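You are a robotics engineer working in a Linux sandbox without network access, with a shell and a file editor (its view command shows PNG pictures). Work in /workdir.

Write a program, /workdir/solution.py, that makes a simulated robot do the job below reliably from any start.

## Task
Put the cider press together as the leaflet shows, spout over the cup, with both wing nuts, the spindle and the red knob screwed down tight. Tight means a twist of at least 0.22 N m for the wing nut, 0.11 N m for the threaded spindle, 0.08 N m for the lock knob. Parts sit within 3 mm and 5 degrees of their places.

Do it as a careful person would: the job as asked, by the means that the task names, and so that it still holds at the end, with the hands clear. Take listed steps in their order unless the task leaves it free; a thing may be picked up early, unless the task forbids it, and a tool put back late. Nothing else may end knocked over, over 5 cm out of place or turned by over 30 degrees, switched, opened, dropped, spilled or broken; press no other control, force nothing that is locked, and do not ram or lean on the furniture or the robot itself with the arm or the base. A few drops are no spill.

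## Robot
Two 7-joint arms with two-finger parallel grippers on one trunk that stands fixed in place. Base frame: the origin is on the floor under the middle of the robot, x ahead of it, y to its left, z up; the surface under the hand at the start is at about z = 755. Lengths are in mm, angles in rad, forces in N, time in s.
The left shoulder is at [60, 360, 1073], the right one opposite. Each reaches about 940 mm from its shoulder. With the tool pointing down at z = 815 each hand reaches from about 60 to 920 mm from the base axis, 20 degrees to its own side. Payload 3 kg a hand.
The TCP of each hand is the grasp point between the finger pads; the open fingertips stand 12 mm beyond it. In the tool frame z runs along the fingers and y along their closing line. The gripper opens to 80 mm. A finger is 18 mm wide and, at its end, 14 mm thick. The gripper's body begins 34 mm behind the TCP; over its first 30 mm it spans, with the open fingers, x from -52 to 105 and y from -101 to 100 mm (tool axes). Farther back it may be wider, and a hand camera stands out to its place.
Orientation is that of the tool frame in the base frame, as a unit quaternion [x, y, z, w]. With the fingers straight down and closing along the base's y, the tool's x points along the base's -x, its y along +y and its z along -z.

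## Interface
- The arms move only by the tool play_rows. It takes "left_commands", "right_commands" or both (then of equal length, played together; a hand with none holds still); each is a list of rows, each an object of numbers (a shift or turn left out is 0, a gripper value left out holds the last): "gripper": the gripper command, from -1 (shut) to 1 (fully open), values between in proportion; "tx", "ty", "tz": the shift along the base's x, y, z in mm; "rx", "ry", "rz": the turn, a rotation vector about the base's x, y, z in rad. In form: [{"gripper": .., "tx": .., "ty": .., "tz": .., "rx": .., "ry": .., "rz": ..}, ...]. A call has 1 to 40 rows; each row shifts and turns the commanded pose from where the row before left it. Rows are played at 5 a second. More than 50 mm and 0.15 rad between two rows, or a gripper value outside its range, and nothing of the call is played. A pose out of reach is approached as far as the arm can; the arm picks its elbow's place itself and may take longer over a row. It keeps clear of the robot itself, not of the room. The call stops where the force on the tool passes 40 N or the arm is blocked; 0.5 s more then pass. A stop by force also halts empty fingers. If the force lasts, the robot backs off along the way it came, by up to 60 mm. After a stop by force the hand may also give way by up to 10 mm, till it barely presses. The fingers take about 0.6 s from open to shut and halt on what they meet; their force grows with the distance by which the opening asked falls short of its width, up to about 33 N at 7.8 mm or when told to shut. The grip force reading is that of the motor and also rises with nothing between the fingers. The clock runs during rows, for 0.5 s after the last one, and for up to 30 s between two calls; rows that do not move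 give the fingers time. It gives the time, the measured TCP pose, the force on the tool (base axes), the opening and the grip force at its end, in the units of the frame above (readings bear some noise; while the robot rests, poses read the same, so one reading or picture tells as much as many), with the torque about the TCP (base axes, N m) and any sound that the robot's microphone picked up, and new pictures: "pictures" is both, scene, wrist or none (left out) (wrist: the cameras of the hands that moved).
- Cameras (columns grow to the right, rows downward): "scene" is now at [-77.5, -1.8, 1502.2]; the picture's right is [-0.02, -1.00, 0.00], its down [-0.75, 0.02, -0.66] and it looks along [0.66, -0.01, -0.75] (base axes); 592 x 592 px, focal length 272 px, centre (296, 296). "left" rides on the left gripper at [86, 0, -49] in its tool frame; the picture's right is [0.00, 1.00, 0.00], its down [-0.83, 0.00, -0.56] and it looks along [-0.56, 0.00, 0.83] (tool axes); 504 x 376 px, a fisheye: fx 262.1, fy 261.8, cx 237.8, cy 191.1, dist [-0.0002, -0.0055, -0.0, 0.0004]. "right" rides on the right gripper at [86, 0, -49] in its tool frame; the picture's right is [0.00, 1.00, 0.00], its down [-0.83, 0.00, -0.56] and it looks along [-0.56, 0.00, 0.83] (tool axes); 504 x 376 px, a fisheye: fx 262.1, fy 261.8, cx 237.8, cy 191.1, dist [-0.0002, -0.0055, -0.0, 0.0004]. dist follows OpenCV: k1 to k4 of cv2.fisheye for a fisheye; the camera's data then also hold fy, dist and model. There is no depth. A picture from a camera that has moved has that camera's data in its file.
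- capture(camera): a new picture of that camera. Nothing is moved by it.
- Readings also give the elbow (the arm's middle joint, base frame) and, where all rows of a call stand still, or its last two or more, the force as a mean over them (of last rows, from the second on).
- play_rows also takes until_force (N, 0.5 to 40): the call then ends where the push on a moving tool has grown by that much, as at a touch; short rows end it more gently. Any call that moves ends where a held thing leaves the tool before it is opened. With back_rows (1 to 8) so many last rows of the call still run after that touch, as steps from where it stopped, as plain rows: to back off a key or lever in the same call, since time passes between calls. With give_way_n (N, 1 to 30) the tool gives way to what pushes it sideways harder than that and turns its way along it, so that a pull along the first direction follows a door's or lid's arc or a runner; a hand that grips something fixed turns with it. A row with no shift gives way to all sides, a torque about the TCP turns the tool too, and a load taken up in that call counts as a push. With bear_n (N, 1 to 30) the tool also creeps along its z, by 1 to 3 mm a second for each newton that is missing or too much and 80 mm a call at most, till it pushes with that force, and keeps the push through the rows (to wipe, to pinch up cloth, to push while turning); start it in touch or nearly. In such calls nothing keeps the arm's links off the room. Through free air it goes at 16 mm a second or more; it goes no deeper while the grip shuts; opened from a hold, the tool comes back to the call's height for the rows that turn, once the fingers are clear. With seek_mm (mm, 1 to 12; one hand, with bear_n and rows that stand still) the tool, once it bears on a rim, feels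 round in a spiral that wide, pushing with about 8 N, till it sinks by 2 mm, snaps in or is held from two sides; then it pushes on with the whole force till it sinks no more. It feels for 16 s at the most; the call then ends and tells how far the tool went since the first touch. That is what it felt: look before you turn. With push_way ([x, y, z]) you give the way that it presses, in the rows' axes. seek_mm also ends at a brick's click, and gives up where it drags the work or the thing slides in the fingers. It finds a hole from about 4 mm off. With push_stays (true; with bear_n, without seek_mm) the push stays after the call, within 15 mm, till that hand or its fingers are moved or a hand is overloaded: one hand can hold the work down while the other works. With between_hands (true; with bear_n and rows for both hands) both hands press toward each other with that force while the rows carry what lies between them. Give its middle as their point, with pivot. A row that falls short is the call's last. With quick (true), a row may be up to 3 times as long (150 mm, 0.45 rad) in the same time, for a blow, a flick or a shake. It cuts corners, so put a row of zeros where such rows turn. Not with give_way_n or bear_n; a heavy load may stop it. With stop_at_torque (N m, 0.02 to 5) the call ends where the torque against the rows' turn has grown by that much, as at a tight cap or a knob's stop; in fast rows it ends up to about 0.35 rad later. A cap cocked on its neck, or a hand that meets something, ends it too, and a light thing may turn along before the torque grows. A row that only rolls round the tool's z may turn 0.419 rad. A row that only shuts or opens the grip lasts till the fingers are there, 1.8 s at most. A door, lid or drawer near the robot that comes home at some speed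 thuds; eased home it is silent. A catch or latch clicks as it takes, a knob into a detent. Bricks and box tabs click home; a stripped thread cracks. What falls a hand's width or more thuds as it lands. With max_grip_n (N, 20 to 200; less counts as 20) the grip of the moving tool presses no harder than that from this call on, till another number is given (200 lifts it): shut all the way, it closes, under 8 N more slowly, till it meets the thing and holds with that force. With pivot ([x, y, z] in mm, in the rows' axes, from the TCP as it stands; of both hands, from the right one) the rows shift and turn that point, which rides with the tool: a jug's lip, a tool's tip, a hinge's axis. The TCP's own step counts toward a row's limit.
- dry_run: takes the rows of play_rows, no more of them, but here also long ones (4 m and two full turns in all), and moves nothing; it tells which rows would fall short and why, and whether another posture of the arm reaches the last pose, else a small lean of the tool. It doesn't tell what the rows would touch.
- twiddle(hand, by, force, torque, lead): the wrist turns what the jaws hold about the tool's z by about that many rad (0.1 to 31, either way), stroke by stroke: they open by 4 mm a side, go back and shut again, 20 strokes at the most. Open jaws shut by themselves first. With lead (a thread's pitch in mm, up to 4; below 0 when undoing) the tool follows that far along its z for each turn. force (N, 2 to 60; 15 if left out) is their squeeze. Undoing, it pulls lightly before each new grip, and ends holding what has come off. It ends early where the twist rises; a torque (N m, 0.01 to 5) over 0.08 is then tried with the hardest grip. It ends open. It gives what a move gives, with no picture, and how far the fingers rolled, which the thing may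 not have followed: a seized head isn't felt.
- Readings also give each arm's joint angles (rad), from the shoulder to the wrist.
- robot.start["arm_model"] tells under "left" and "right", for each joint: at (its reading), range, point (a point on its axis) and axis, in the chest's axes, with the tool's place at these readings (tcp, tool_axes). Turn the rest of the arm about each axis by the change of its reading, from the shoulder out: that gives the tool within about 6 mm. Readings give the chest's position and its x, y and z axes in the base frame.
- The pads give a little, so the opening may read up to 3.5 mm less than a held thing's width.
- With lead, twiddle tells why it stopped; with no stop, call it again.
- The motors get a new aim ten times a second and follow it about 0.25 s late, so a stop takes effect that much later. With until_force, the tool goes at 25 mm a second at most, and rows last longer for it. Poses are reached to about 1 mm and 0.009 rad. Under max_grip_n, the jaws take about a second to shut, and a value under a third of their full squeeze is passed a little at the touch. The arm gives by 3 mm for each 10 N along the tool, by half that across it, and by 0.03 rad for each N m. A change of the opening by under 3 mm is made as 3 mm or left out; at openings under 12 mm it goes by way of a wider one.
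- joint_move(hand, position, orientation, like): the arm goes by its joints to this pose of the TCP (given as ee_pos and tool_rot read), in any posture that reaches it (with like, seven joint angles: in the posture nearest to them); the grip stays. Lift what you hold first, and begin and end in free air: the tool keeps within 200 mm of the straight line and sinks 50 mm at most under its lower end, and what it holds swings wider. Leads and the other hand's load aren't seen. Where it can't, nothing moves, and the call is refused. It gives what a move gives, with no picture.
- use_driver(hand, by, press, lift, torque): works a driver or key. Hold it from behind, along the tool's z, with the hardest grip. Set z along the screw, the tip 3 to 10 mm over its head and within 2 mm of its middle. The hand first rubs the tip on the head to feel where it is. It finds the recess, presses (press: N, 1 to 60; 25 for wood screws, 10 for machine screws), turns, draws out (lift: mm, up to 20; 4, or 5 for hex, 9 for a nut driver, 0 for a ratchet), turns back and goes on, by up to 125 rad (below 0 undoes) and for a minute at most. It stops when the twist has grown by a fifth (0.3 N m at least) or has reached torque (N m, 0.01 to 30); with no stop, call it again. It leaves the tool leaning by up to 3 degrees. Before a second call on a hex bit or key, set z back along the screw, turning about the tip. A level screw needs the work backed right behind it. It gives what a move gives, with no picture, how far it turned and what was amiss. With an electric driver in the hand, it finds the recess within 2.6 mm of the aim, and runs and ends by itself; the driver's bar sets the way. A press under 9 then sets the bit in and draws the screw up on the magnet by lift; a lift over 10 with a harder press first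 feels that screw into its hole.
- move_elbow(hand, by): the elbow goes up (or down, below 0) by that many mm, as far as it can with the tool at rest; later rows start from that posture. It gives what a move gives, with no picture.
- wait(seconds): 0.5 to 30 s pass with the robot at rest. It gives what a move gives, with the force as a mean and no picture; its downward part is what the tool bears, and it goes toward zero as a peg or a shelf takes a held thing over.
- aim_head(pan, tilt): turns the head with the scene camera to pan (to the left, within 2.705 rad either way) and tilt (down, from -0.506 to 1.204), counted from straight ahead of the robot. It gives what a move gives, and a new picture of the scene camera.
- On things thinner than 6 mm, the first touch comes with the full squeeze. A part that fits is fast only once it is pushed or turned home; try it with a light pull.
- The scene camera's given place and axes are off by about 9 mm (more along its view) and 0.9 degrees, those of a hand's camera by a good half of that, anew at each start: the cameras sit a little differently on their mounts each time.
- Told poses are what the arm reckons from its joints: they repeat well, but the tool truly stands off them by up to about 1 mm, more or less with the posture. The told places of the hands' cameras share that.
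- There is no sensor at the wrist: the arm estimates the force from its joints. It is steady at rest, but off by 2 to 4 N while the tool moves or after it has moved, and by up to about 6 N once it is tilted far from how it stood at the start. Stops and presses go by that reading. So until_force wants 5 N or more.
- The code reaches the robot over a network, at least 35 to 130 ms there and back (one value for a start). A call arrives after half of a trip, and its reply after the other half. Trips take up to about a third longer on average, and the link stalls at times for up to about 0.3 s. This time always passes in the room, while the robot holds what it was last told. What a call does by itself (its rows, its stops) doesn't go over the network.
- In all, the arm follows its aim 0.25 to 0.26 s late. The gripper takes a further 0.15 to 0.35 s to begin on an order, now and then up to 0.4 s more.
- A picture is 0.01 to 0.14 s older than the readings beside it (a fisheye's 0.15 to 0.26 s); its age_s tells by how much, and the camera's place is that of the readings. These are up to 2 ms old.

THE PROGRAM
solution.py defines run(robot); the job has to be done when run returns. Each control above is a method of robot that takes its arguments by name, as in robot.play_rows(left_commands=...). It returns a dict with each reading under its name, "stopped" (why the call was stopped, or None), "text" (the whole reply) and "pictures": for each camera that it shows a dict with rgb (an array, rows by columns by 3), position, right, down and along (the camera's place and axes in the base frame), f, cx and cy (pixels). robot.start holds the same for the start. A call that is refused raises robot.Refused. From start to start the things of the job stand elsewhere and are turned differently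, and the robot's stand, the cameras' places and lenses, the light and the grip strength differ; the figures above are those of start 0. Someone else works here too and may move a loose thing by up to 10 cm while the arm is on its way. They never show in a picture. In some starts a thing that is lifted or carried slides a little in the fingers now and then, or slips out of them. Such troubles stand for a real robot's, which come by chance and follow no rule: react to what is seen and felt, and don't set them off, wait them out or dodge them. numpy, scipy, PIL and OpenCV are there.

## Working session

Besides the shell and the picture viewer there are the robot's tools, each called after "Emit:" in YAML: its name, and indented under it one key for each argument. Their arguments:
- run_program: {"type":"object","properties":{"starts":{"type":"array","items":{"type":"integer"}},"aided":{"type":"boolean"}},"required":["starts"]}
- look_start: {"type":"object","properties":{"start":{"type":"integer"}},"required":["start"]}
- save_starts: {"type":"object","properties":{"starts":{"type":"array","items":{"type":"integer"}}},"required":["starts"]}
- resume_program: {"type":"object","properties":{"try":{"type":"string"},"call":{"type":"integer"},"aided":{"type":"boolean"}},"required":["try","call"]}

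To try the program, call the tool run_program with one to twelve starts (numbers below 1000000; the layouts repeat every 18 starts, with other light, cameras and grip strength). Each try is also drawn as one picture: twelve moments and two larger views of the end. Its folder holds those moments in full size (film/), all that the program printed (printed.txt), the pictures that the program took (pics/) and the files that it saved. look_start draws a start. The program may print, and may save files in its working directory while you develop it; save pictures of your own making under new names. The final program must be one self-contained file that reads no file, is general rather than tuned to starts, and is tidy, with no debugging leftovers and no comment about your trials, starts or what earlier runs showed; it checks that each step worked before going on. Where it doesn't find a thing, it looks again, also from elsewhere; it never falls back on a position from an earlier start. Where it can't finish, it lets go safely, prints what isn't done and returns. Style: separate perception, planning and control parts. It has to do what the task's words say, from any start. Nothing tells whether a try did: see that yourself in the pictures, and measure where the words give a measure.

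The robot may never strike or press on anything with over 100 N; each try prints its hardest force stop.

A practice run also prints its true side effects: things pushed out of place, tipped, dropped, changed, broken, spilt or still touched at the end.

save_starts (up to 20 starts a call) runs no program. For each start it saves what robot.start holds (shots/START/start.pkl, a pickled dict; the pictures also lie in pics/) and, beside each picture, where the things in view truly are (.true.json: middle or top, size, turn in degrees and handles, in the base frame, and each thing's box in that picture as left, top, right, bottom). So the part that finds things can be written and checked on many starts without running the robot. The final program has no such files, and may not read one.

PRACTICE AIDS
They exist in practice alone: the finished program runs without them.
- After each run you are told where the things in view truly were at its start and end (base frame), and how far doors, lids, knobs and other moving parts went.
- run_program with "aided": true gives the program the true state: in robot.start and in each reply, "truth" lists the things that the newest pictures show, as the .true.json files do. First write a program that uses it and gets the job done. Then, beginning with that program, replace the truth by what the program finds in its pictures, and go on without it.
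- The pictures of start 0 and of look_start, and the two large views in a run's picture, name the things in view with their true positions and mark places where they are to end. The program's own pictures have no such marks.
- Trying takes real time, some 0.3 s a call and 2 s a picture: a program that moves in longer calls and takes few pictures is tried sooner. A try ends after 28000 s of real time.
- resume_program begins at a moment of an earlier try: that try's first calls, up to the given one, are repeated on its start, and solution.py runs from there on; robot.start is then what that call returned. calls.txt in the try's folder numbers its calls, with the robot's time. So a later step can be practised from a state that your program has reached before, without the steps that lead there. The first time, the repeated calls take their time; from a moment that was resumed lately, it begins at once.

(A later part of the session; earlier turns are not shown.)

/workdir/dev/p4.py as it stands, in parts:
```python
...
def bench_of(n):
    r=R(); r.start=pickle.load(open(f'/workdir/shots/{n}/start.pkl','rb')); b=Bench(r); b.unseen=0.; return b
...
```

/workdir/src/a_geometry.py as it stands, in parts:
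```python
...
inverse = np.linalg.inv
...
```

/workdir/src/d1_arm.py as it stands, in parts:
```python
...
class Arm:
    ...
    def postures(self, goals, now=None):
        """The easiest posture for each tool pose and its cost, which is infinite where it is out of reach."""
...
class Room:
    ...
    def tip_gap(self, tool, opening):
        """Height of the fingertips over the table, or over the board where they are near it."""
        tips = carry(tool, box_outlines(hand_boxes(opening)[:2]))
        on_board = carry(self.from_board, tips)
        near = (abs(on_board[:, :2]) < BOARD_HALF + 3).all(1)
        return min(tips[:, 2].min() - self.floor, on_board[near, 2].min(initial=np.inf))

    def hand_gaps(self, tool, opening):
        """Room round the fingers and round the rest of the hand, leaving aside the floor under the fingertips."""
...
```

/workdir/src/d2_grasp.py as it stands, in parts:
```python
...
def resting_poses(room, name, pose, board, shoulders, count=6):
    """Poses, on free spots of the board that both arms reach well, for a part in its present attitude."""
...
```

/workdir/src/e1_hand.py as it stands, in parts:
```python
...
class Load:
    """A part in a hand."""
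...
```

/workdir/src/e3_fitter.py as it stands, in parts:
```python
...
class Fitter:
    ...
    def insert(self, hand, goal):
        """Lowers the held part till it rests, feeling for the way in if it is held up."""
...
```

```bash
cd /workdir && cat src/c3_search.py; cat dev/lg.sh dev/ov.sh dev/p4.py
```

```text
# ======================================================================================
# Perception: searching for a part by its colours and its outline
# ======================================================================================

WORK_AREA = np.array([(x, y, -BOARD_THICK) for x in np.linspace(-190, 230, 9) for y in np.linspace(-520, 520, 21)])


def bodies_of(things, without=()):
    return [(shape_of(name), pose) for name, pose in things.items() if name not in ("board", *without)]


class View:
    """A picture as evidence for one shape, given the other things that are known."""

    def __init__(self, picture, shape, things, without):
        self.picture, self.shape, self.others = picture, shape, bodies_of(things, without)
        cells = tint_cells(picture.tints - picture.mount.white)
        rivals = backdrop_likelihood(cells, ~self._mask([(things["board"], WORK_AREA)]))
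        floor = np.full(cells.shape, -1.6)
        for material in TINTS:
            mask = self._mask([(pose, points) for shape, pose in self.others
                               for made_of, points in shape.pieces if made_of == material])
            rivals[mask] += LIKELIHOODS[material][cells[mask]]
            floor[mask] = -0.4
        free = picture.inside(np.indices(cells.shape)[::-1].transpose(1, 2, 0), 1)
        free &= ~self._mask([(pose, points) for shape, pose in picture.blockers for _, points in shape.pieces])
        self.odds = [(np.clip(np.log(LIKELIHOODS[material][cells] / rivals + 1e-3), floor, 2.0) * free)
                     .astype(np.float32) for material in self.shape.palette]
        self.any_odds = np.max(self.odds, axis=0)

    def _mask(self, pieces):
        """The pixels within the hull of any of the (pose, points) pieces."""
        mask = np.zeros(self.picture.size[::-1], np.uint8)
        for pose, points in pieces:
            local = carry(inverse(self.picture.pose) @ pose, points)
            local = local[local[:, 2] > 0]
            if len(local) > 2:
                cv2.fillConvexPoly(mask, cv2.convexHull(np.rint(self.picture.image_of(local)).astype(np.int32)), 1)
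        return mask > 0

    def colour_scores(self, rotations, middles, cell):
        """Log odds, in mm^2 of silhouette, for the shape's middle at each place (rows) in each attitude (columns)."""
        shape, picture = self.shape, self.picture
        anchor = middles.mean(0)
        chosen = np.random.default_rng(0).permutation(len(shape.points))[:int(3 * shape.area / cell ** 2)]
        points = (shape.points[chosen] - shape.middle) @ rotations.transpose(0, 2, 1) + anchor
        local = carry(inverse(picture.pose), points)
        pitch = cell * picture.focal[0] / norm(anchor - picture.eye)
        spots = np.rint((picture.image_of(local) - picture.project(anchor)) / pitch).astype(int)
        half = min(abs(spots).max(), 30)
        spots = np.clip(spots, -half, half) + half
        far_first = np.argsort(-norm(local), axis=1)
        spots = np.take_along_axis(spots[..., 1] * (2 * half + 1) + spots[..., 0], far_first, 1)
        templates = np.full((len(rotations), (2 * half + 1) ** 2), -1)
        np.put_along_axis(templates, spots, shape.point_colours[chosen][far_first], 1)
        grid = (np.indices((2 * half + 1,) * 2)[::-1].reshape(2, -1).T - half) * pitch
        pixels = picture.project(middles)[:, None] + grid
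        scores = 0
        for k, odds in enumerate(self.odds):
            patches = picture.sample(pixels, cv2.GaussianBlur(odds, (0, 0), 0.35 * pitch))
            scores = scores + patches @ (templates == k).T.astype(np.float32)
        return scores * cell ** 2

    def agreement(self, pose):
        """Mean colour odds of the visible surface, mean match of the visible edges, and the two amounts seen."""
        shape, picture = self.shape, self.picture
        chosen = np.random.default_rng(0).permutation(len(shape.points))[:900]
        points = carry(pose, shape.points[chosen])
        normals = shape.normals[shape.point_faces[chosen]] @ pose[:3, :3].T
        facing = (normals * unit(picture.eye - points)).sum(1)
        keep = np.flatnonzero((facing > 0) & picture.inside(picture.project(points)))
        bodies = [(shape, pose), *picture.blockers, *self.others]
        keep = keep[~hidden(points[keep] + 0.15 * normals[keep], picture.eye, bodies)]
        edges = visible_edges(shape, pose, picture, bodies[1:])
        if len(edges.points) < 8:
            return np.zeros(4)
        odds = picture.sample(picture.project(points)[None], np.dstack(self.odds)).reshape(len(points), -1)
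        colour = odds[keep, shape.point_colours[chosen[keep]]] @ facing[keep] / (facing[keep].sum() + 1e-6)
        offset, clear = nearest_edges(picture, *edge_normals(picture, pose, edges), 3.0, self.any_odds, edges.rim)
        weights = np.where(edges.rim, 1.0, 0.6)
        met = np.average(clear * np.exp(-0.5 * (offset / 1.1) ** 2), weights=weights)
        spacing = 2.5 * norm(carry(pose, shape.middle) - picture.eye) / picture.focal[0]
        return np.array([colour, met, facing[keep].sum() / len(chosen) * 4, weights.sum() * spacing / shape.radius / 9])


def views_of(name, pictures, things):
    return [View(picture, shape_of(name), things, [name]) for picture in pictures]


@dataclass
class Match:
    """A fitted pose with the evidence for it."""
    pose: np.ndarray
    colour: float
    edges: float
    seen: float
    score: float

    @property
    def sound(self):
        return self.seen > 0.25 and self.edges > (0.23 if self.colour > 1.2 else 0.3) and self.colour > 0.2


def match_of(views, pose):
    colour, edges, area, length = np.array([view.agreement(pose) for view in views]).T
    return Match(pose, colour @ area / max(area.sum(), 1e-6), edges @ length / max(length.sum(), 1e-6), area.max(),
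                 (colour @ area + 3 * (edges - 0.25) @ length) / len(views))


def attitudes(kind, most_tilt):
    """Rotations that cover the attitudes of a part up to a tilt, leaving out those that look the same."""
    step = np.clip(9 / SHAPES[kind].radius, 0.1 if most_tilt < 1 else 0.2, 0.36)
    period = PERIODS.get(kind, 0)
    spins = np.linspace(0, period, int(period / step) + 1, endpoint=False)
    angles = [(azimuth, tilt, spin - azimuth) for tilt in np.linspace(0, most_tilt, round(most_tilt / step) + 1)
              for azimuth in np.linspace(0, 2 * np.pi, int(2 * np.pi * np.sin(tilt) / step) + 1, endpoint=False)
              for spin in spins]
    return Rotation.from_euler("ZYZ", angles).as_matrix()


def difference(kind, a, b):
    """How far apart two poses of a part are: the middles in mm, and the attitudes in rad."""
    middle = SHAPES[kind].middle
    angle = angle_between(a[:3, 2], b[:3, 2])
    if kind in PERIODS:
        angle = max(angle, abs(wrapped(yaw_of(inverse(a) @ aligning(b[:3, 2], a[:3, 2]) @ b), PERIODS[kind])))
    return norm(carry(a, middle) - carry(b, middle)), angle


def best_poses(kind, scores, rotations, middles, count):
    """The best few poses of a table of scores that differ in attitude."""
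    rows, poses = scores.argmax(0), []
    tops = scores.max(0)
    for k in np.argsort(-tops)[:200]:
        pose = pose_of(rotations[k], middles[rows[k]]) @ shift(*-SHAPES[kind].middle)
        if len(poses) == count or (poses and tops[k] < 0.6 * tops.max()):
            break
        if all(difference(kind, pose, other)[1] > 0.55 for other in poses):
            poses.append(pose)
    return poses


def cell_of(shape):
    return float(np.clip(shape.radius / 11, 2.5, 9))


def likely_places(views, board, near, span, count):
    """Places where the views agree on a patch of the shape's colours, best first."""
    shape = views[0].shape
    size = np.sqrt(shape.area) / 4
    shares = np.bincount(shape.point_colours) / len(shape.points)
    offsets = np.arange(-span[0], span[0] + 1, 6), np.arange(-span[1], span[1] + 1, 6)
    heights = np.r_[0:60:12, 60:160:25] - 4.0
    grid = np.stack(np.meshgrid(heights, *offsets, indexing="ij")[::-1], -1)[..., [1, 0, 2]]
    grid = carry(board, grid + carry(inverse(board), near) * (1, 1, 0))
    volume = 0
    for view in views:
        pixels = view.picture.project(grid).reshape(-1, grid.shape[2], 2)
        odds = np.log(np.tensordot(np.sqrt(shares), np.exp(view.odds), 1) / np.sqrt(shares).sum())
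        volume = volume + view.picture.sample(pixels, odds).reshape(grid.shape[:3]) / len(views)
    volume = np.array([cv2.GaussianBlur(level, (0, 0), size / 10) - 0.6 * cv2.GaussianBlur(level, (0, 0), size / 3)
                       for level in volume])
    volume -= 0.004 * heights[:, None, None]
    places = []
    for _ in range(count):
        best = np.unravel_index(volume.argmax(), volume.shape)
        if volume[best] > 0:
            places.append(grid[best])
            volume[:, norm((grid[0] - grid[best])[..., :2]) < max(shape.radius, 30)] = -np.inf
    return places


def search_at(kind, views, place, table, most_tilt):
    """Rough poses of a part whose middle is near a place, and the best one's colour score."""
    shape = SHAPES[kind]
    cell = cell_of(shape)
    rotations = attitudes(kind, most_tilt)
    across = np.arange(-6, 7) * cell
    heights = np.unique(np.maximum(place[2] + np.arange(-3, 5) * 1.5 * cell, table + 4))
    middles = np.array([(place[0] + x, place[1] + y, z) for x in across for y in across for z in heights])
    scores = sum(view.colour_scores(rotations, middles, cell) for view in views) / len(views) / (shape.area / 4)
    lowest = middles[:, 2:] + (rotations[:, 2] @ (shape.hull - shape.middle).T).min(1) - table
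    scores -= 0.05 * np.maximum(-lowest - cell, 0) + 0.003 * np.maximum(lowest - 25, 0)
    return best_poses(kind, scores, rotations, middles, 5), scores.max()


def refine(views, poses, spread, basis=None):
    """The best match that a fit from one of the rough poses gives."""
    shape, pictures, others = views[0].shape, [view.picture for view in views], views[0].others
    wide = cell_of(shape) * 1.6 * max(p.focal[0] / norm(p.eye - carry(poses[0], shape.middle)) for p in pictures)
    matches = []
    for pose in poses:
        guess = Guess(shape, pose, spread, basis, odds={view.picture: view.any_odds for view in views})
        fit([guess], pictures, np.geomspace(np.clip(wide, 4, 12), 2, 4), others, most=120)
        matches.append(match_of(views, guess.pose))
    return max(matches, key=lambda match: match.score)


def grounded(shape, pose, board):
    """The pose moved onto the table or the board, if it lies about on one of them."""
    hull = carry(inverse(board) @ pose, shape.hull)
    over_board = (abs(hull[:, :2]) < BOARD_HALF - 2).all(1)
    gap = (hull[:, 2] + BOARD_THICK * ~over_board).min()
    return moved(pose, -gap * Z) if -5 < gap < 1.2 else pose


def resting_tilt(shape, pose):
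    """The tilt at which a part that is let go in this pose comes to rest on level ground."""
    hull = (shape.hull - shape.points.mean(0)) @ pose[:3, :3].T
    outward = unit(pose[:3, 2] * (1, 1, 0) + 1e-6 * X)
    changes = np.arange(-tilt_of(pose), np.pi - tilt_of(pose), 1 * DEG)
    heights = (np.outer(np.sin(changes), hull @ outward) - np.outer(np.cos(changes), hull[:, 2])).max(1)
    k = abs(changes).argmin()
    while heights[max(k - 1, 0):k + 2].min() < heights[k]:
        k = max(k - 1, 0) + heights[max(k - 1, 0):k + 2].argmin()
    return tilt_of(pose) + changes[k]


def settle(views, match):
    """The match, or one with the tilt at which the part would rest, if that is about as good."""
    shape, pose = views[0].shape, match.pose
    outward, tilt = unit(pose[:3, 2] * (1, 1, 0) + 1e-6 * X), resting_tilt(shape, pose)
    basis = tool_pose(carry(pose, shape.middle), Z, np.cross(Z, outward))
    rested = basis @ turn(Y, tilt - tilt_of(pose)) @ inverse(basis) @ pose
    rival = refine(views, [rested], (4, 4, 4, 0.2 if np.sin(tilt) > 0.1 else 0.001, 0.001, 0.2), basis)
    return rival if rival.sound and rival.score > 0.94 * match.score else match


def find_part(name, pictures, things, near, span):
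    """The best match for a part within (x, y) spans of a place, or None."""
    kind, shape, board = kind_of(name), shape_of(name), things["board"]
    views = views_of(name, pictures, things)
    places = []
    for place in likely_places(views, board, near, span, 5):
        seeing = [view for view in views if view.picture.inside(view.picture.project(place), 15)]
        places += [(place, sorted(seeing, key=lambda view: norm(view.picture.eye - place))[:4])] if seeing else []
    best = None
    for most_tilt, spread in ((0, 0.001), (np.pi, 0.3)):
        found = [(*search_at(kind, seeing, place, board[2, 3] - BOARD_THICK, most_tilt), seeing)
                 for place, seeing in places]
        for poses, score, seeing in found:
            if score > max(0.6 * max(score for _, score, _ in found), 0):
                match = refine(seeing, poses, (6, 6, 6, spread, spread, 0.3))
                match = settle(seeing, match) if most_tilt and match.sound else match
                if match.sound and (best is None or match.score > best.score + 0.03 * most_tilt):
                    best = match
        if best and best.edges > 0.45 and shape.radius > 45 and kind != "spindle":
            break
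    return best and replace(best, pose=grounded(shape, best.pose, board))


def track(name, pictures, things, spread, turns=(0,)):
    """The best match that fits from a thing's known pose give, with that turned about its axis by each of `turns`."""
    return refine(views_of(name, pictures, things), [things[name] @ turn(Z, angle) for angle in turns], spread)


def track_press(pictures, things, members, at):
    """The match for the frame with the parts that are on it, as one body; `at` is the place that matters most."""
    frame = things["frame"]
    meshes = [mesh.at(inverse(frame) @ things[name]) for name in members for mesh in shape_of(name).meshes]
    views = [View(picture, Shape(*meshes, spacing=7), things, members) for picture in pictures]
    level = righted(frame, carry(inverse(frame), at))
    level[2, 3] = things["board"][2, 3]
    guess = Guess(views[0].shape, level, (2.5, 2.5, 0.6, 0.002, 0.002, 0.012), shift(*at),
                  odds={view.picture: view.any_odds for view in views})
    fit([guess], pictures, (8, 5, 3, 2, 1.5), views[0].others, most=700)
    return match_of(views, guess.pose)


def find_held(name, picture, things, expected):
    """The match for a part between the fingers, which may have slid or swung from its expected place in the tool."""
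    kind, tool = kind_of(name), picture.tool
    (view,), shape = views_of(name, [picture], things), shape_of(name)
    pads = tool @ shift(0, 0, 3)
    spread = (2, 0.5, 2, 0.15 if kind == "nut" else 0.02, 0.1, 0.03)
    match = refine([view], [tool @ expected], spread, pads)
    angles = np.arange(-12, 13) * 7.5 * DEG
    swung = np.array([pads @ turn(Y, angle) @ shift(0, 0, -3) @ expected for angle in angles])
    centres = swung[:, :3, :3] @ shape.middle + swung[:, :3, 3]
    cell = cell_of(shape)
    steps = np.arange(-1, 1.01, 0.1) * (14 + norm(centres[12] - pads[:3, 3]))
    middles = centres[12] + np.array([(x, 0, z) for x in steps for z in steps]) @ tool[:3, :3].T
    scores = view.colour_scores(swung[:, :3, :3], middles, cell) / (shape.area / 4)
    scores -= 0.002 * norm(middles[:, None] - centres) ** 2 + 0.1 * abs(angles)
    rival = refine([view], best_poses(kind, scores, swung[:, :3, :3], middles, 3), (4, 0.5, 4, *spread[3:]), pads)
    return rival if rival.score > match.score + 0.25 else match


def search_frame(views, board, near):
    """The rough pose of the frame, which stands on the board near a place."""
    places = [(near[0] + x, near[1] + y, board[2, 3] + SHAPES["frame"].middle[2])
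              for x in (-80, 0, 80) for y in (-80, 0, 80)]
    found = [search_at("frame", views, place, board[2, 3] - BOARD_THICK, 0) for place in places]
    frame = max(found, key=lambda poses_and_score: poses_and_score[1])[0][0]
    return moved(frame, (board[2, 3] - frame[2, 3]) * Z)


def calibrate(pictures, board):
    """Sets a hand camera's mount by its pictures of board, frame and fingers; gives the poses of the two."""
    mount = pictures[0].mount
    board = board_contrast(pictures, board[:3, 3], 60, 6, yaw_of(board) + np.arange(-4, 5) * DEG)[0]
    mount.white = board_tints(pictures, board)
    views = views_of("frame", pictures, {"board": board})
    frame = search_frame(views, board, board[:3, 3])
    level = (10, 10, 0.5, 0.001, 0.001, 0.1)
    guesses = [Guess(SHAPES["board"], board, level),
               Guess(SHAPES["frame"], frame, level, odds={view.picture: view.any_odds for view in views})]
    fit(guesses, pictures, (12, 9, 6, 4, 3, 2), mount=mount)
    fingers = [Guess(finger_shape(p.opening), p.tool, (0.3, 0.3, 0.3, 0.001, 0.001, 0.001), p.tool, p) for p in pictures]
    fit(guesses + fingers, pictures, (4, 3, 2, 1.5), mount=mount)
    return guesses[0].pose, match_of(views, guesses[1].pose)
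#!/bin/sh
# lg.sh run from to [maxlines]: compact log excerpt between two times
awk -v a=$2 -v b=$3 '$1>=a && $1<=b' /workdir/runs/$1/log.txt | grep -v "== aim\|== misfit\|== insert" | sed -e 's/left_mean force.*//; s/right_mean force.*//; s/stopped in row [0-9]* ([a-z]* hand): the force on the tool cha.*/TOUCH/; s/  */ /g; s/\[ /[/g; s/ \]/]/g; s/ [0-9.]*s$//; s/ q7=[-0-9.]*//' | cut -c1-${5:-190} | head -${4:-80}
#!/bin/sh
# ov.sh run: one line overview
grep -E "== (drag|fetch|seat|screw|lay_down|draw_frame|recover)|   misfit|SETB|GRASP" /workdir/runs/$1/log.txt | sed -e 's/(call \([0-9]*\))/#\1/; s/== //; s/  */ /g; s/\.[0-9] / /; s/.*misfit/m/; s/.*GRASP [a-z]*\( [12]\)\?/G/; s/ out\[\[0.0, 0.0, [0-9.]*\]\]//; s/ [0-9.]*s$//; s/ seat=True//; s/ deg//; s/ mm//' | tr '\n' '|'; echo
import sys; sys.path.insert(0,'/workdir/dev')
from lib import *
class R: pass
def bench_of(n):
    r=R(); r.start=pickle.load(open(f'/workdir/shots/{n}/start.pkl','rb')); b=Bench(r); b.unseen=0.; return b
def stances(b,name):
    return [Stance(h.side,h.parking,b.room(h),b.room(h,name)) for h in b.nearest_hands(b.things[name][:3,3])]
if __name__=='__main__':
  for n in map(int,sys.argv[1:]):
    b=bench_of(n); T=b.things; T.update(pickle.load(open(f'/workdir/tmp/close{n}.pkl','rb'))[0]); line=[]; t0=time.time()
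    T['frame']=moved(T['frame'],pull_needed([h.arm for h in b.hands.values()],T))
    for name in SEATS:
        if name in T:
          for relay in range(3):
            c=choose_grasp(name,T,stances(b,name),[])
            if c is None: line.append(f'{name}:NONE'); break
            st,g,ok=c; slant=abs(g.tool[2,1])>.1
            if not ok or g.cost>10 or slant or len(g.way_out)>1: line.append(f"{name}:{st.side[0]}{'' if ok else ' RELAY'+('any' if len(g.style)>3 else '')}{' slant'*int(slant)}{' way'*(len(g.way_out)>1)} {g.cost:.0f}")
            if ok: break
            h=b.hands[st.side]; s=best_setting(st.emptied,resting_poses(st.emptied,name,T[name],T['board'],[x.arm.shoulder for x in b.hands.values()]),g.held,g.opening,HOVER)
            T[name]=s.part; sh=shape_of(name); p=s.part; out=unit(p[:3,2]*(1,1,0)+1e-6*X); p=shift(*p[:3,3])@turn(np.cross(Z,out),resting_tilt(sh,p)-tilt_of(p))@shift(*-p[:3,3])@p
            T[name]=moved(p,(T['board'][2,3]-carry(p,sh.hull)[:,2].min())*Z)
        else: line.append(f'{name}:absent')
        T[name]=seat_of(name,T)@shift(0,0,-SEATS[name].travel)
    print(n,'|'.join(line),'%.0fs'%(time.time()-t0),flush=True)
```

```bash
cd /workdir && sh dev/lg.sh runs/028_start11 600 700 60 230; ls runs/028_start11 | head -30
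```

```text
calls.txt
film
film.png
log.txt
pics
plan_nut2.pkl
printed.txt
seen.pkl
snap_000.pkl
snap_001.pkl
snap_002.pkl
snap_003.pkl
snap_004.pkl
snap_005.pkl
snap_006.pkl
snap_007.pkl
solution.py
state_0387.pkl
state_0411.pkl
state_0431.pklawk: fatal: cannot open file `/workdir/runs/runs/028_start11/log.txt' for reading: No such file or directory
```

```bash
cd /workdir && sh dev/lg.sh 028_start11 590 700 45 230
```

```text
 600.3 == draw_frame (call 387)
 600.3 == screw nut 1 (call 387)
 602.2 #388 play r -> [645.1 -144.2 1097.9] F[0.2 -0.9 0.] Tz-0.02 o50.3 
 605.3 #389 join r -> [648.1 -122.8 1019.7] F[0.6 -0.3 -2.7] Tz0.11 o50.3
 606.3 [0] press frame p[0] [615.3 -23.9 877.6] y-1.9 t0.0 c1.0 e0.51 s0.4 err[-2.7 -1.9 0.6] tilt0
 607.4 #392 play r [-0.2 0.2 -0.5] -> [647.8 -121.7 1018.8] F[-0.2 -0.5 -2.] Tz0.07 o50.3
 608.4 [1] press frame p[1] [615.4 -23.6 877.6] y-2.0 t0.0 c0.9 e0.50 s0.4 err[-2.6 -1.6 0.6] tilt0
 609.4 #395 play r [-0.1 -0.7 0.6] -> [647.4 -123.7 1019.7] F[-0.3 -0.8 -1.3] Tz0.07 o50.3
 610.5 #396 play r R [0. 0. -46.7] -> [647.5 -123.3 1019.5] F[-0.6 -0.3 -1.2] Tz0.24 o50.3
 611.3 #397 play r R [0. 0. 18.8] -> [647.4 -123. 1019.8] F[-0.9 -0.3 -2.] Tz0.02 o50.3
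 612.8 #398 play r [0. 0. -24.] until_force -> [647.7 -122.7 995.] F[1. -0.5 -1.] Tz0.17 o50.3
 612.8 == wind right nut 1 (call 398)
 614.6 #399 play r -> [647.7 -122.8 995.1] F[-0.4 -1.5 0.1] Tz0.15 o16.3 
 615.4 #400 play r [0. 0. -0.1] R [0. 0. -19.] stop_at_torque -> [647.6 -122.7 995.1] F[0.5 -1.7 0.1] Tz-0.05 o15.5
 616.5 #401 play r -> [647.6 -122.7 995.1] F[-0.6 -2.4 0.1] Tz0.07 o50.3 
 618.7 #402 play r R [0. 0. 179.4] -> [647.5 -123.4 995.2] F[-0.2 -2.3 -0.7] Tz0.11 o50.3
 620.2 #403 play r -> [647.6 -123.1 995.] F[-1.1 -1.9 0.6] Tz0.03 o15.5 
 621.4 #404 play r [0. 0. -0.6] R [0. 0. -173.9] stop_at_torque -> [647.4 -122.5 995.] F[-1.3 0.4 -0.8] Tz0.14 o15.2 stopped in row 3 (right hand): the torque grew by the amount asked; the commanded pose is now the measured one
 622.1 #405 play r R [0. 0. -4.] -> [647.4 -122.6 995.] F[-1.6 -1.8 0.5] Tz0.29 o15.5
 622.9 #406 play r R [0. 0. -4.] -> [647.5 -122.8 995.] F[-1. -2.7 1.3] Tz0.42 o15.9
 623.6 #407 play r R [0. 0. -4.] -> [647.4 -122.8 995.] F[-0.6 -1.9 -0.2] Tz0.93 o16.3
 625.0 #408 play r -> [647.5 -122.8 995.1] F[-0.1 -1.7 0.2] Tz0.21 o50.3 
 625.9 #409 play r [0. 0. 45.] -> [647.8 -123.1 1040.] F[2.3 -1. -1.4] Tz0.16 o50.3
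 627.0 [2] press frame p[2] [615.5 -24.5 877.8] y-1.8 t0.0 c1.2 e0.47 s0.3 err[-2.5 -2.5 0.8] tilt0
 627.0 [3] track nut 1 p[2] [647.6 -124.6 990.] y-60.1 t0.9 c1.3 e0.53 s0.8 err[0.6 -1.6 1.] tilt0
 627.0 misfit 0.7 mm 0.9 deg
 627.0 == fetch nut 2 (call 411)
 628.8 #412 join r -> [561.1 -151.5 1045.4] F[0.7 -0.2 -1.2] Tz0.11 o50.3
 630.2 #413 join r -> [464.6 -192.1 906.9] F[-0.4 0.5 1.4] Tz0.27 o50.3
 634.3 #416 join r -> [432.2 -163.1 901.5] F[0.9 -1.6 -1.3] Tz0.06 o50.3
 635.3 [4] find nut 2 p[3, 4] [453.6 -199.9 763.5] y47.1 t90.0 c1.8 e0.73 s1.1 err[0.6 -0.9 0.5] tilt90
 635.3 [5] track knob p[3, 4] [484.5 -144.1 782.6] y6.6 t0.8 c1.7 e0.76 s0.9 err[0.5 -1.1 0.6] tilt0
 635.3 GRASP nut 2 right seat=False cost5.9 [6.6 -8.5 0. 0.] w15.0 o26.0 out[[0.0, 0.0, 85.0]]
 640.6 #419 play r -> [432.3 -163. 901.6] F[0.7 -1.6 -1.3] Tz0.06 o26.6 
 643.3 #420 join r -> [447.4 -206. 837.5] F[-0.5 -1.3 -0.2] Tz0.17 o26.6
 644.4 [6] track nut 2 p[5] [453.9 -199.5 763.6] y47.0 t90.1 c1.7 e0.60 s1.0 err[0.9 -0.5 0.6] tilt90
 645.4 #423 play r [0.2 -0.2 -39.9] -> [447.4 -206.6 798.2] F[1.2 -1. -1.1] Tz0.08 o26.6
 646.5 [7] track nut 2 p[6] [453.7 -199.5 763.6] y46.4 t90.2 c1.3 e0.50 s0.9 err[0.7 -0.5 0.6] tilt90
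 648.7 #426 play r [0.3 0.6 -33.] R [0. -0. -0.6] until_force -> [448.1 -206.5 767.6] F[-1.6 -2.3 1.1] Tz0.09 o26.6 TOUCH
 649.4 #427 play r [0. 0. 0.7] -> [447.6 -206.4 768.3] F[-1. -2.1 0.2] Tz0.04 o26.6
 650.6 #428 play r -> [447.6 -206.5 768.3] F[-1.3 -1.6 0.6] Tz0.03 o14.1 
 652.1 #429 play r [0. 0. 85.] -> [447.6 -206.2 853.1] F[-1.1 -0.2 -1.] Tz0.06 o14.1
 653.2 [8] held nut 2 p[7] [453.9 -199.1 848.9] y46.4 t88.6 c0.7 e0.57 s0.5 err[0.9 -1.1 0.9] tilt90
 653.2 == lay_down nut 2 (call 431)
 653.2 SETBACK there is nowhere to put the nut 2 down
```

```bash
cd /workdir && cat dev/lib.py | head -80; cat > tmp/d1.py <<'E'
import sys; sys.path.insert(0,'/workdir/dev')
from p4 import *
st=pickle.load(open('/workdir/runs/028_start11/state_0431.pkl','rb'))
b=bench_of(11); b.things.update(st['things']); b.press=st['press']
h=b.hands['right']; load=Load(**st['hands']['right'][3])
print(load)
room=b.room(h); sh=[x.arm.shoulder for x in b.hands.values()]
spots=resting_poses(room,load.name,load.lay,b.things['board'],sh)
for p in spots[::5]:
    tool=p@inverse(load.held)
    print(p[:3,3],tool[:3,2],room.hand_gaps(tool,load.opening),room.tip_gap(tool,load.opening),h.arm.postures([tool])[1])
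E
python3 tmp/d1.py
```

```text
import glob,pickle,sys,time,json,os
for _f in sorted(glob.glob('/workdir/src/*.py')):
    exec(compile(open(_f).read(),_f,'exec'))
np.set_printoptions(precision=2,suppress=True,linewidth=200)
def snaps(run):
    return [pickle.load(open(f,'rb')) for f in sorted(glob.glob(glob.glob(f'/workdir/runs/{run}*')[0]+'/snap_*.pkl'))]
def ortho(pic,plane,w,h,s,grid=10):
    "plane: pose; image x = plane x, image up = plane y"
    xs=(np.arange(int(w*s))+.5)/s-w/2; ys=h/2-(np.arange(int(h*s))+.5)/s
    P=np.stack(list(np.meshgrid(xs,ys))+[np.zeros((len(ys),len(xs)))],-1)
    uv=pic.project(carry(plane,P)).astype(np.float32)
    im=cv2.remap(pic.rgb,uv[...,0],uv[...,1],cv2.INTER_CUBIC)[...,::-1].copy()
    im=(255*(im/255.)**.75).astype(np.uint8)
    if grid:
        for x in np.arange(-(w//2//grid)*grid,w/2,grid):
            for y in np.arange(-(h//2//grid)*grid,h/2,grid):
                cv2.circle(im,(int((x+w/2)*s),int((h/2-y)*s)),1 if (x or y) else 3,(255,255,0),-1)
    return im
def overlay(pic,bodies,sc=3,crop=None,pad=12,size=None,spacing=2.5):
    uvs=[]
    for i,(sh,T) in enumerate(bodies):
        p=visible_edges(sh,T,pic,pic.blockers+[b for j,b in enumerate(bodies) if j!=i],spacing=spacing,most=1500).points
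        uvs.append(pic.project(carry(T,p)))
    uv=np.concatenate(uvs) if uvs else np.zeros((0,2))
    x0,y0,x1,y1=0,0,*pic.size
    if crop is not None and len(uvs[crop]):
        x0,y0=np.maximum(uvs[crop].min(0)-pad,0).astype(int); x1,y1=np.minimum(uvs[crop].max(0)+pad,pic.size).astype(int)
    if size: sc=size/max(x1-x0,y1-y0)
    im=cv2.resize(pic.rgb[y0:y1,x0:x1,::-1],None,fx=sc,fy=sc,interpolation=cv2.INTER_CUBIC)
    im=(255*(im/255.)**.75).astype(np.uint8)
    for u in uv:
        q=((u-(x0,y0)+.5)*sc-.5)
        cv2.circle(im,(int(round(q[0])),int(round(q[1]))),1 if sc>2.2 else 0,(0,255,0),-1)
    return im[::-1,::-1].copy() if pic.bend is not None else im
def sheet(ims,cols,name='a.png',labels=None):
    H=max(i.shape[0] for i in ims);W=max(i.shape[1] for i in ims)
    ims=[cv2.copyMakeBorder(i,0,H-i.shape[0],0,W-i.shape[1],0) for i in ims]
    for k,i in enumerate(ims):
        if labels: cv2.putText(i,str(labels[k]),(3,14),0,0.5,(0,255,255),1)
    while len(ims)%cols: ims.append(np.zeros_like(ims[0]))
    cv2.imwrite('/workdir/tmp/'+name,np.vstack([np.hstack(ims[i:i+cols]) for i in range(0,len(ims),cols)]))
FRAMES=[(418,-20),(668,-120),(768,-20),(718,30),(718,-120),(768,30),(718,-120),(668,-20),(668,-70),(768,-20),(768,80),(618,-20),(718,30),(718,30),(668,-70),(668,-20),(718,-20),(618,80)]
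def dataset(n):
    d=[x for x in glob.glob(f'/workdir/runs/02[23]_start{n}')][0]
    S=[pickle.load(open(f,'rb')) for f in sorted(glob.glob(d+'/snap_*.pkl'))]
    M={'left':Mount(),'right':Mount()}; P=[]; tr={}
    for s in S:
        p=Picture(s['pic'],M[s['hand']]); p.side=s['hand']; p.tag=s['tag']; p.tool=p.told@inverse(CAMERA_ON_TOOL); p.opening=s['read'][s['hand']+'_opening']
        p.blockers=[(hand_shape(p.opening),p.tool)]; P.append(p)
        for t in s['truth'] or []: tr[(t['name'],tuple(t['centre']))]=t
    return M,P,list(tr.values())
RUNS=[0,1,2,4,5,6,7,8,10,12,13,14,15,16,17]
def loaded(n):
    cal=pickle.load(open('/workdir/tmp/cal.pkl','rb')); M,P,tr=dataset(n)
    for side in M: M[side].error=cal[n,side][0]
    return M,P,tr,pickle.load(open('/workdir/tmp/poses.pkl','rb'))[n]
def seen(run): return pickle.load(open(f'/workdir/runs/{run}/seen.pkl','rb'))
def seen_pics(run,e):
    P=[]
    for n,(err,white) in zip(e['pics'],e['mounts']):
        s=pickle.load(open(f'/workdir/runs/{run}/snap_{n:03d}.pkl','rb')); m=Mount(); m.error,m.white=err,white
        p=Picture(s['pic'],m,s['opening']); p.truth=s['truth']; p.n=n; P.append(p)
    return P
def held_in(S,k):
    "the held body seen in the same picture as entry k"
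    for e in S[max(k-3,0):k+1]:
        if e['label']=='held' and e['pics']==S[k]['pics']: return [(shape_of(e['name']),e['pose'])]
    return []
def entry_bodies(S,k):
    e=S[k]; T=e['things']
    if e['pose'] is None: return []
    if e['label']=='press': d=e['pose']@inverse(T['frame']); return [(shape_of(n),d@T[n]) for n in e['members']]+held_in(S,k)
    return [(shape_of(e['name']),e['pose'])]
Load(name='nut 2', held=array([[ -0.87,  -0.02,   0.5 , -12.6 ],
       [  0.5 ,   0.04,   0.87,  -2.91],
       [ -0.04,   1.  ,  -0.03,   4.13],
       [  0.  ,   0.  ,   0.  ,   1.  ]]), width=14.1, opening=np.float64(26.048299620048564), for_seat=False, lay=array([[   0.69,    0.  ,   -0.72,  461.24],
       [   0.72,   -0.  ,    0.69, -206.63],
       [  -0.  ,   -1.  ,   -0.  ,  763.63],
       [   0.  ,    0.  ,    0.  ,    1.  ]]), tries=0)
[522.55  73.05 775.38] [-0.01 -0.05 -1.  ] (np.float64(17.34269905090332), np.float64(-7.995044708251953)) -1.0836288969417183 [0.16]
[504.62  79.97 775.38] [-0.03  0.04 -1.  ] (np.float64(17.281564712524414), np.float64(9.030349731445312)) -1.1223966311157483 [0.46]
[522.19 107.76 775.36] [ 0.05 -0.01 -1.  ] (np.float64(17.331636428833008), np.float64(-6.484249114990234)) -1.0915549274315026 [0.12]
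[515.28  89.83 775.36] [-0.04 -0.03 -1.  ] (np.float64(17.321958541870117), np.float64(25.477340698242188)) -1.0964039488943627 [0.27]
[527.49  87.39 775.39] [ 0.01  0.05 -1.  ] (np.float64(17.285573959350586), np.float64(-7.997203826904297)) -1.1203881006615575 [0.22]
[545.42 100.48 775.38] [ 0.03 -0.04 -1.  ] (np.float64(17.346708297729492), np.float64(-1.3538742065429688)) -1.0816203664874138 [0.12]
[527.85  92.69 775.38] [-0.05  0.01 -1.  ] (np.float64(17.296634674072266), np.float64(24.48652458190918)) -1.1124620701716594 [0.73]
[514.77 130.62 775.35] [ 0.04  0.03 -1.  ] (np.float64(17.30631446838379), np.float64(24.61079978942871)) -1.1076130487087994 [0.15]
[542.56 113.05 775.36] [-0.01 -0.05 -1.  ] (np.float64(17.34269905090332), np.float64(11.094453811645508)) -1.0836288969416046 [0.17]
[524.63 119.97 775.36] [-0.03  0.04 -1.  ] (np.float64(17.281564712524414), np.float64(16.755874633789062)) -1.1223966311157483 [0.48]
```

```bash
cd /workdir && sh dev/lg.sh 027_start16 95 150 70 200
```

```text
 95.8 [14] find nut 2 p[11, 12] [754.8 -175. 775.1] y93.8 t90.0 c1.8 e0.56 s1.1 err[1.8 -0. 0.1] tilt90
 95.8 [15] track beam p[11, 12] [821.3 -290.5 789.6] y0.0 t0.6 c1.6 e0.65 s0.9 err[1.3 -0.5 -0.4] tilt0
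 95.8 [16] track nut 1 p[11, 12] [679.5 -208.4 775.] y147.9 t90.3 c1.8 e0.70 s1.1 err[0.5 -0.4 -0.] tilt90
 95.8 GRASP nut 2 None
 95.8 GRASP nut 2 None
 95.8 == drag nut 2 (call 49)
 95.8 SETBACK the nut 2 cannot be grasped as it lies
 95.8 == recover (call 49)
 108.3 #50 play r -> [774.4 -210.5 913.2] F[0.2 -0.5 0.4] Tz0.23 o80.1 
 108.3 == fetch nut 2 (call 50)
 110.3 #51 join r -> [763.4 -224.7 1045.1] F[-0.3 -0.5 -1.3] Tz0.05 o80.1
 111.9 #52 join r -> [700.1 -205.9 960.1] F[-1.8 -0.6 -2.4] Tz-0.13 o80.1
 113.1 #53 join r -> [732.1 -186.4 868.] F[0. -0.5 -0.4] Tz0.13 o80.1
 115.8 #56 join r -> [698.9 -205.5 960.9] F[-1. -0.5 -2.9] Tz0.04 o80.1
 117.4 #57 join r -> [763.3 -225.8 1045.1] F[-1.2 -0.3 -1.4] Tz0.09 o80.1
 119.0 #58 join r -> [774. -209.8 913.4] F[-0.4 -1.3 -0.8] Tz0.15 o80.1
 120.1 [17] find nut 2 p[13, 14] [754.9 -175.2 775.1] y94.4 t90.0 c1.6 e0.56 s1.1 err[1.9 -0.2 0.1] tilt90
 120.1 [18] track beam p[13, 14] [821.2 -290.6 789.7] y0.0 t1.0 c1.5 e0.66 s0.9 err[1.2 -0.6 -0.3] tilt0
 120.1 [19] track nut 1 p[13, 14] [679. -208.5 774.4] y148.1 t90.6 c1.8 e0.69 s1.1 err[0. -0.5 -0.6] tilt90
 120.1 GRASP nut 2 None
 120.1 GRASP nut 2 None
 120.1 == drag nut 2 (call 60)
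 120.1 SETBACK the nut 2 cannot be grasped as it lies
 120.1 == recover (call 60)
 132.3 #61 play r -> [774.2 -210. 913.3] F[-0.6 -1.2 -1.1] Tz0.2 o80.1 
 132.3 == fetch nut 2 (call 61)
 134.3 #62 join r -> [763.2 -224.4 1044.9] F[-0.9 0.9 -1.5] Tz0.05 o80.1
 135.9 #63 join r -> [700. -206.1 960.7] F[0. -1.9 -2.3] Tz0.1 o80.1
 137.2 #64 join r -> [732.8 -187.2 867.4] F[-1.4 -1.7 -1.5] Tz0.22 o80.1
 139.9 #67 join r -> [699.1 -206.2 960.8] F[-0.5 -0.8 -2.2] Tz0.09 o80.1
 141.5 #68 join r -> [763.5 -226.2 1044.1] F[-0.5 -1.1 -0.7] Tz0.19 o80.1
 143.2 #69 join r -> [773.9 -210.6 913.2] F[-0.9 -0.9 -0.3] Tz-0.05 o80.1
 144.2 [20] find nut 2 p[15, 16] [754.6 -175.1 775.1] y95.3 t90.0 c1.7 e0.55 s1.1 err[1.6 -0.1 0.1] tilt90
 144.2 [21] track beam p[15, 16] [821.2 -290.6 789.8] y0.0 t0.8 c1.6 e0.68 s0.9 err[1.2 -0.6 -0.2] tilt0
 144.2 [22] track nut 1 p[15, 16] [679. -208.5 774.5] y148.1 t90.7 c1.8 e0.66 s1.1 err[-0. -0.5 -0.5] tilt90
 144.2 GRASP nut 2 None
 144.2 GRASP nut 2 None
 144.2 == drag nut 2 (call 71)
```

```bash
cd /workdir && cat dev/v.py; grep -n "nut 2" runs/027_start13/log.txt | head -20 | cut -c1-200; python3 - <<'E'
import pickle,numpy as np
np.set_printoptions(precision=1,suppress=True)
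for n in (13,16):
    T=pickle.load(open(f'/workdir/tmp/close{n}.pkl','rb'))[0]
    B=np.linalg.inv(T['board'])
    print(n,{k:(B@v)[:3,3].round(0).tolist() for k,v in T.items() if k in('frame','nut 1','nut 2','spindle','knob','wheel','beam')},T['board'][:3,3])
E
```

```text
import sys; sys.path.insert(0,'/workdir/dev')
from lib import *
# v.py size run:k[c] ...   (c = crop)
size=int(sys.argv[1]); ims=[];lab=[]
for a in sys.argv[2:]:
    if ':' in a: run,a=a.split(':'); run=glob.glob(f'/workdir/runs/{run.replace("/","_start")}')[0].split('/')[-1]; S=seen(run)
    k=int(a.rstrip('c')); B=entry_bodies(S,k)
    for p in seen_pics(run,S[k])[-2:]:
        ims.append(overlay(p,B,crop=len(B)-1 if a.endswith('c') and B else None,size=size,spacing=4,pad=30)); lab.append(f"{run[4:]} {k} {S[k]['name']}")
sheet(ims,max(1,1400//size),labels=lab)
22:  41.8 [10] find nut 2 p[0, 1, 2, 3, 4, 5, 6, 7] [ 775.9 -131.8  775.7] y92.9 t90.0 c0.9 e0.53 s1.0 err[-0.1 -1.8  0.7] tilt90 2.6s
24:  41.8 == fetch nut 2 (call 26)
30:  79.8 [11] find nut 2 p[8, 9] [ 776.1 -131.4  775.7] y91.8 t90.0 c1.9 e0.64 s1.0 err[ 0.1 -1.4  0.7] tilt90 1.4s
33:  79.8 GRASP nut 2 None 3.2s
34:  79.8 == drag nut 2 (call 35)
37:  93.4 [14] track nut 2 p[10] [ 776.2 -131.6  775.8] y91.7 t90.0 c1.9 e0.63 s1.0 err[ 0.2 -1.6  0.8] tilt90 0.0s
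39:  95.5 [15] track nut 2 p[11] [ 776.2 -131.7  775.8] y92.2 t90.0 c1.9 e0.59 s1.0 err[ 0.2 -1.7  0.8] tilt90 0.0s
46: 104.0 == fetch nut 2 (call 48)
51: 115.2 [16] find nut 2 p[12, 13] [ 782.7 -155.2  775.7] y87.1 t90.0 c1.8 e0.60 s1.0 err[ 0.7 -1.2  0.7] tilt90 1.3s
55: 115.2 GRASP nut 2 None 2.4s
56: 115.2 GRASP nut 2 None 5.0s
57: 115.2 == drag nut 2 (call 56)
61: 133.2 [20] track nut 2 p[14] [ 782.4 -155.2  775.7] y87.2 t89.9 c1.9 e0.60 s1.0 err[ 0.4 -1.2  0.7] tilt90 0.0s
63: 135.3 [21] track nut 2 p[15] [ 782.8 -154.9  775.7] y87.2 t89.9 c2.0 e0.57 s1.0 err[ 0.8 -0.9  0.7] tilt90 0.0s
70: 143.6 == fetch nut 2 (call 70)
73: 151.4 [22] find nut 2 p[16, 17] [ 767.  -168.   778.1] y121.0 t0.0 c1.3 e0.51 s0.9 err[ 0.  -1.   0.1] tilt0 1.5s
77: 161.7 [23] find nut 2 p[18, 19] [ 766.7 -167.8  778.1] y120.6 t0.0 c1.6 e0.52 s0.6 err[-0.3 -0.8  0.1] tilt0 1.1s
80: 161.7 GRASP nut 2 None 4.0s
81: 161.7 GRASP nut 2 None 8.0s
82: 161.7 GRASP nut 2 None 11.8s
13 {'frame': [36.0, -0.0, -1.0], 'beam': [105.0, -271.0, 7.0], 'wheel': [5.0, -316.0, 11.0], 'knob': [-178.0, -181.0, -12.0], 'spindle': [35.0, -166.0, 6.0], 'nut 1': [-170.0, -74.0, -4.0], 'nut 2': [51.0, -161.0, 8.0]} [714.7  29.1 767.4]
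16 {'frame': [35.0, -0.0, -0.0], 'beam': [105.0, -271.0, 7.0], 'wheel': [5.0, -316.0, 12.0], 'knob': [-135.0, -95.0, 0.0], 'spindle': [-115.0, -224.0, 8.0], 'nut 1': [-42.0, -197.0, 8.0], 'nut 2': [28.0, -156.0, 8.0]} [716.4 -20.2 766.4]
```

```bash
cd /workdir && python3 dev/v.py 690 027/13:11 027/16:14
```

```text
(no output)
```

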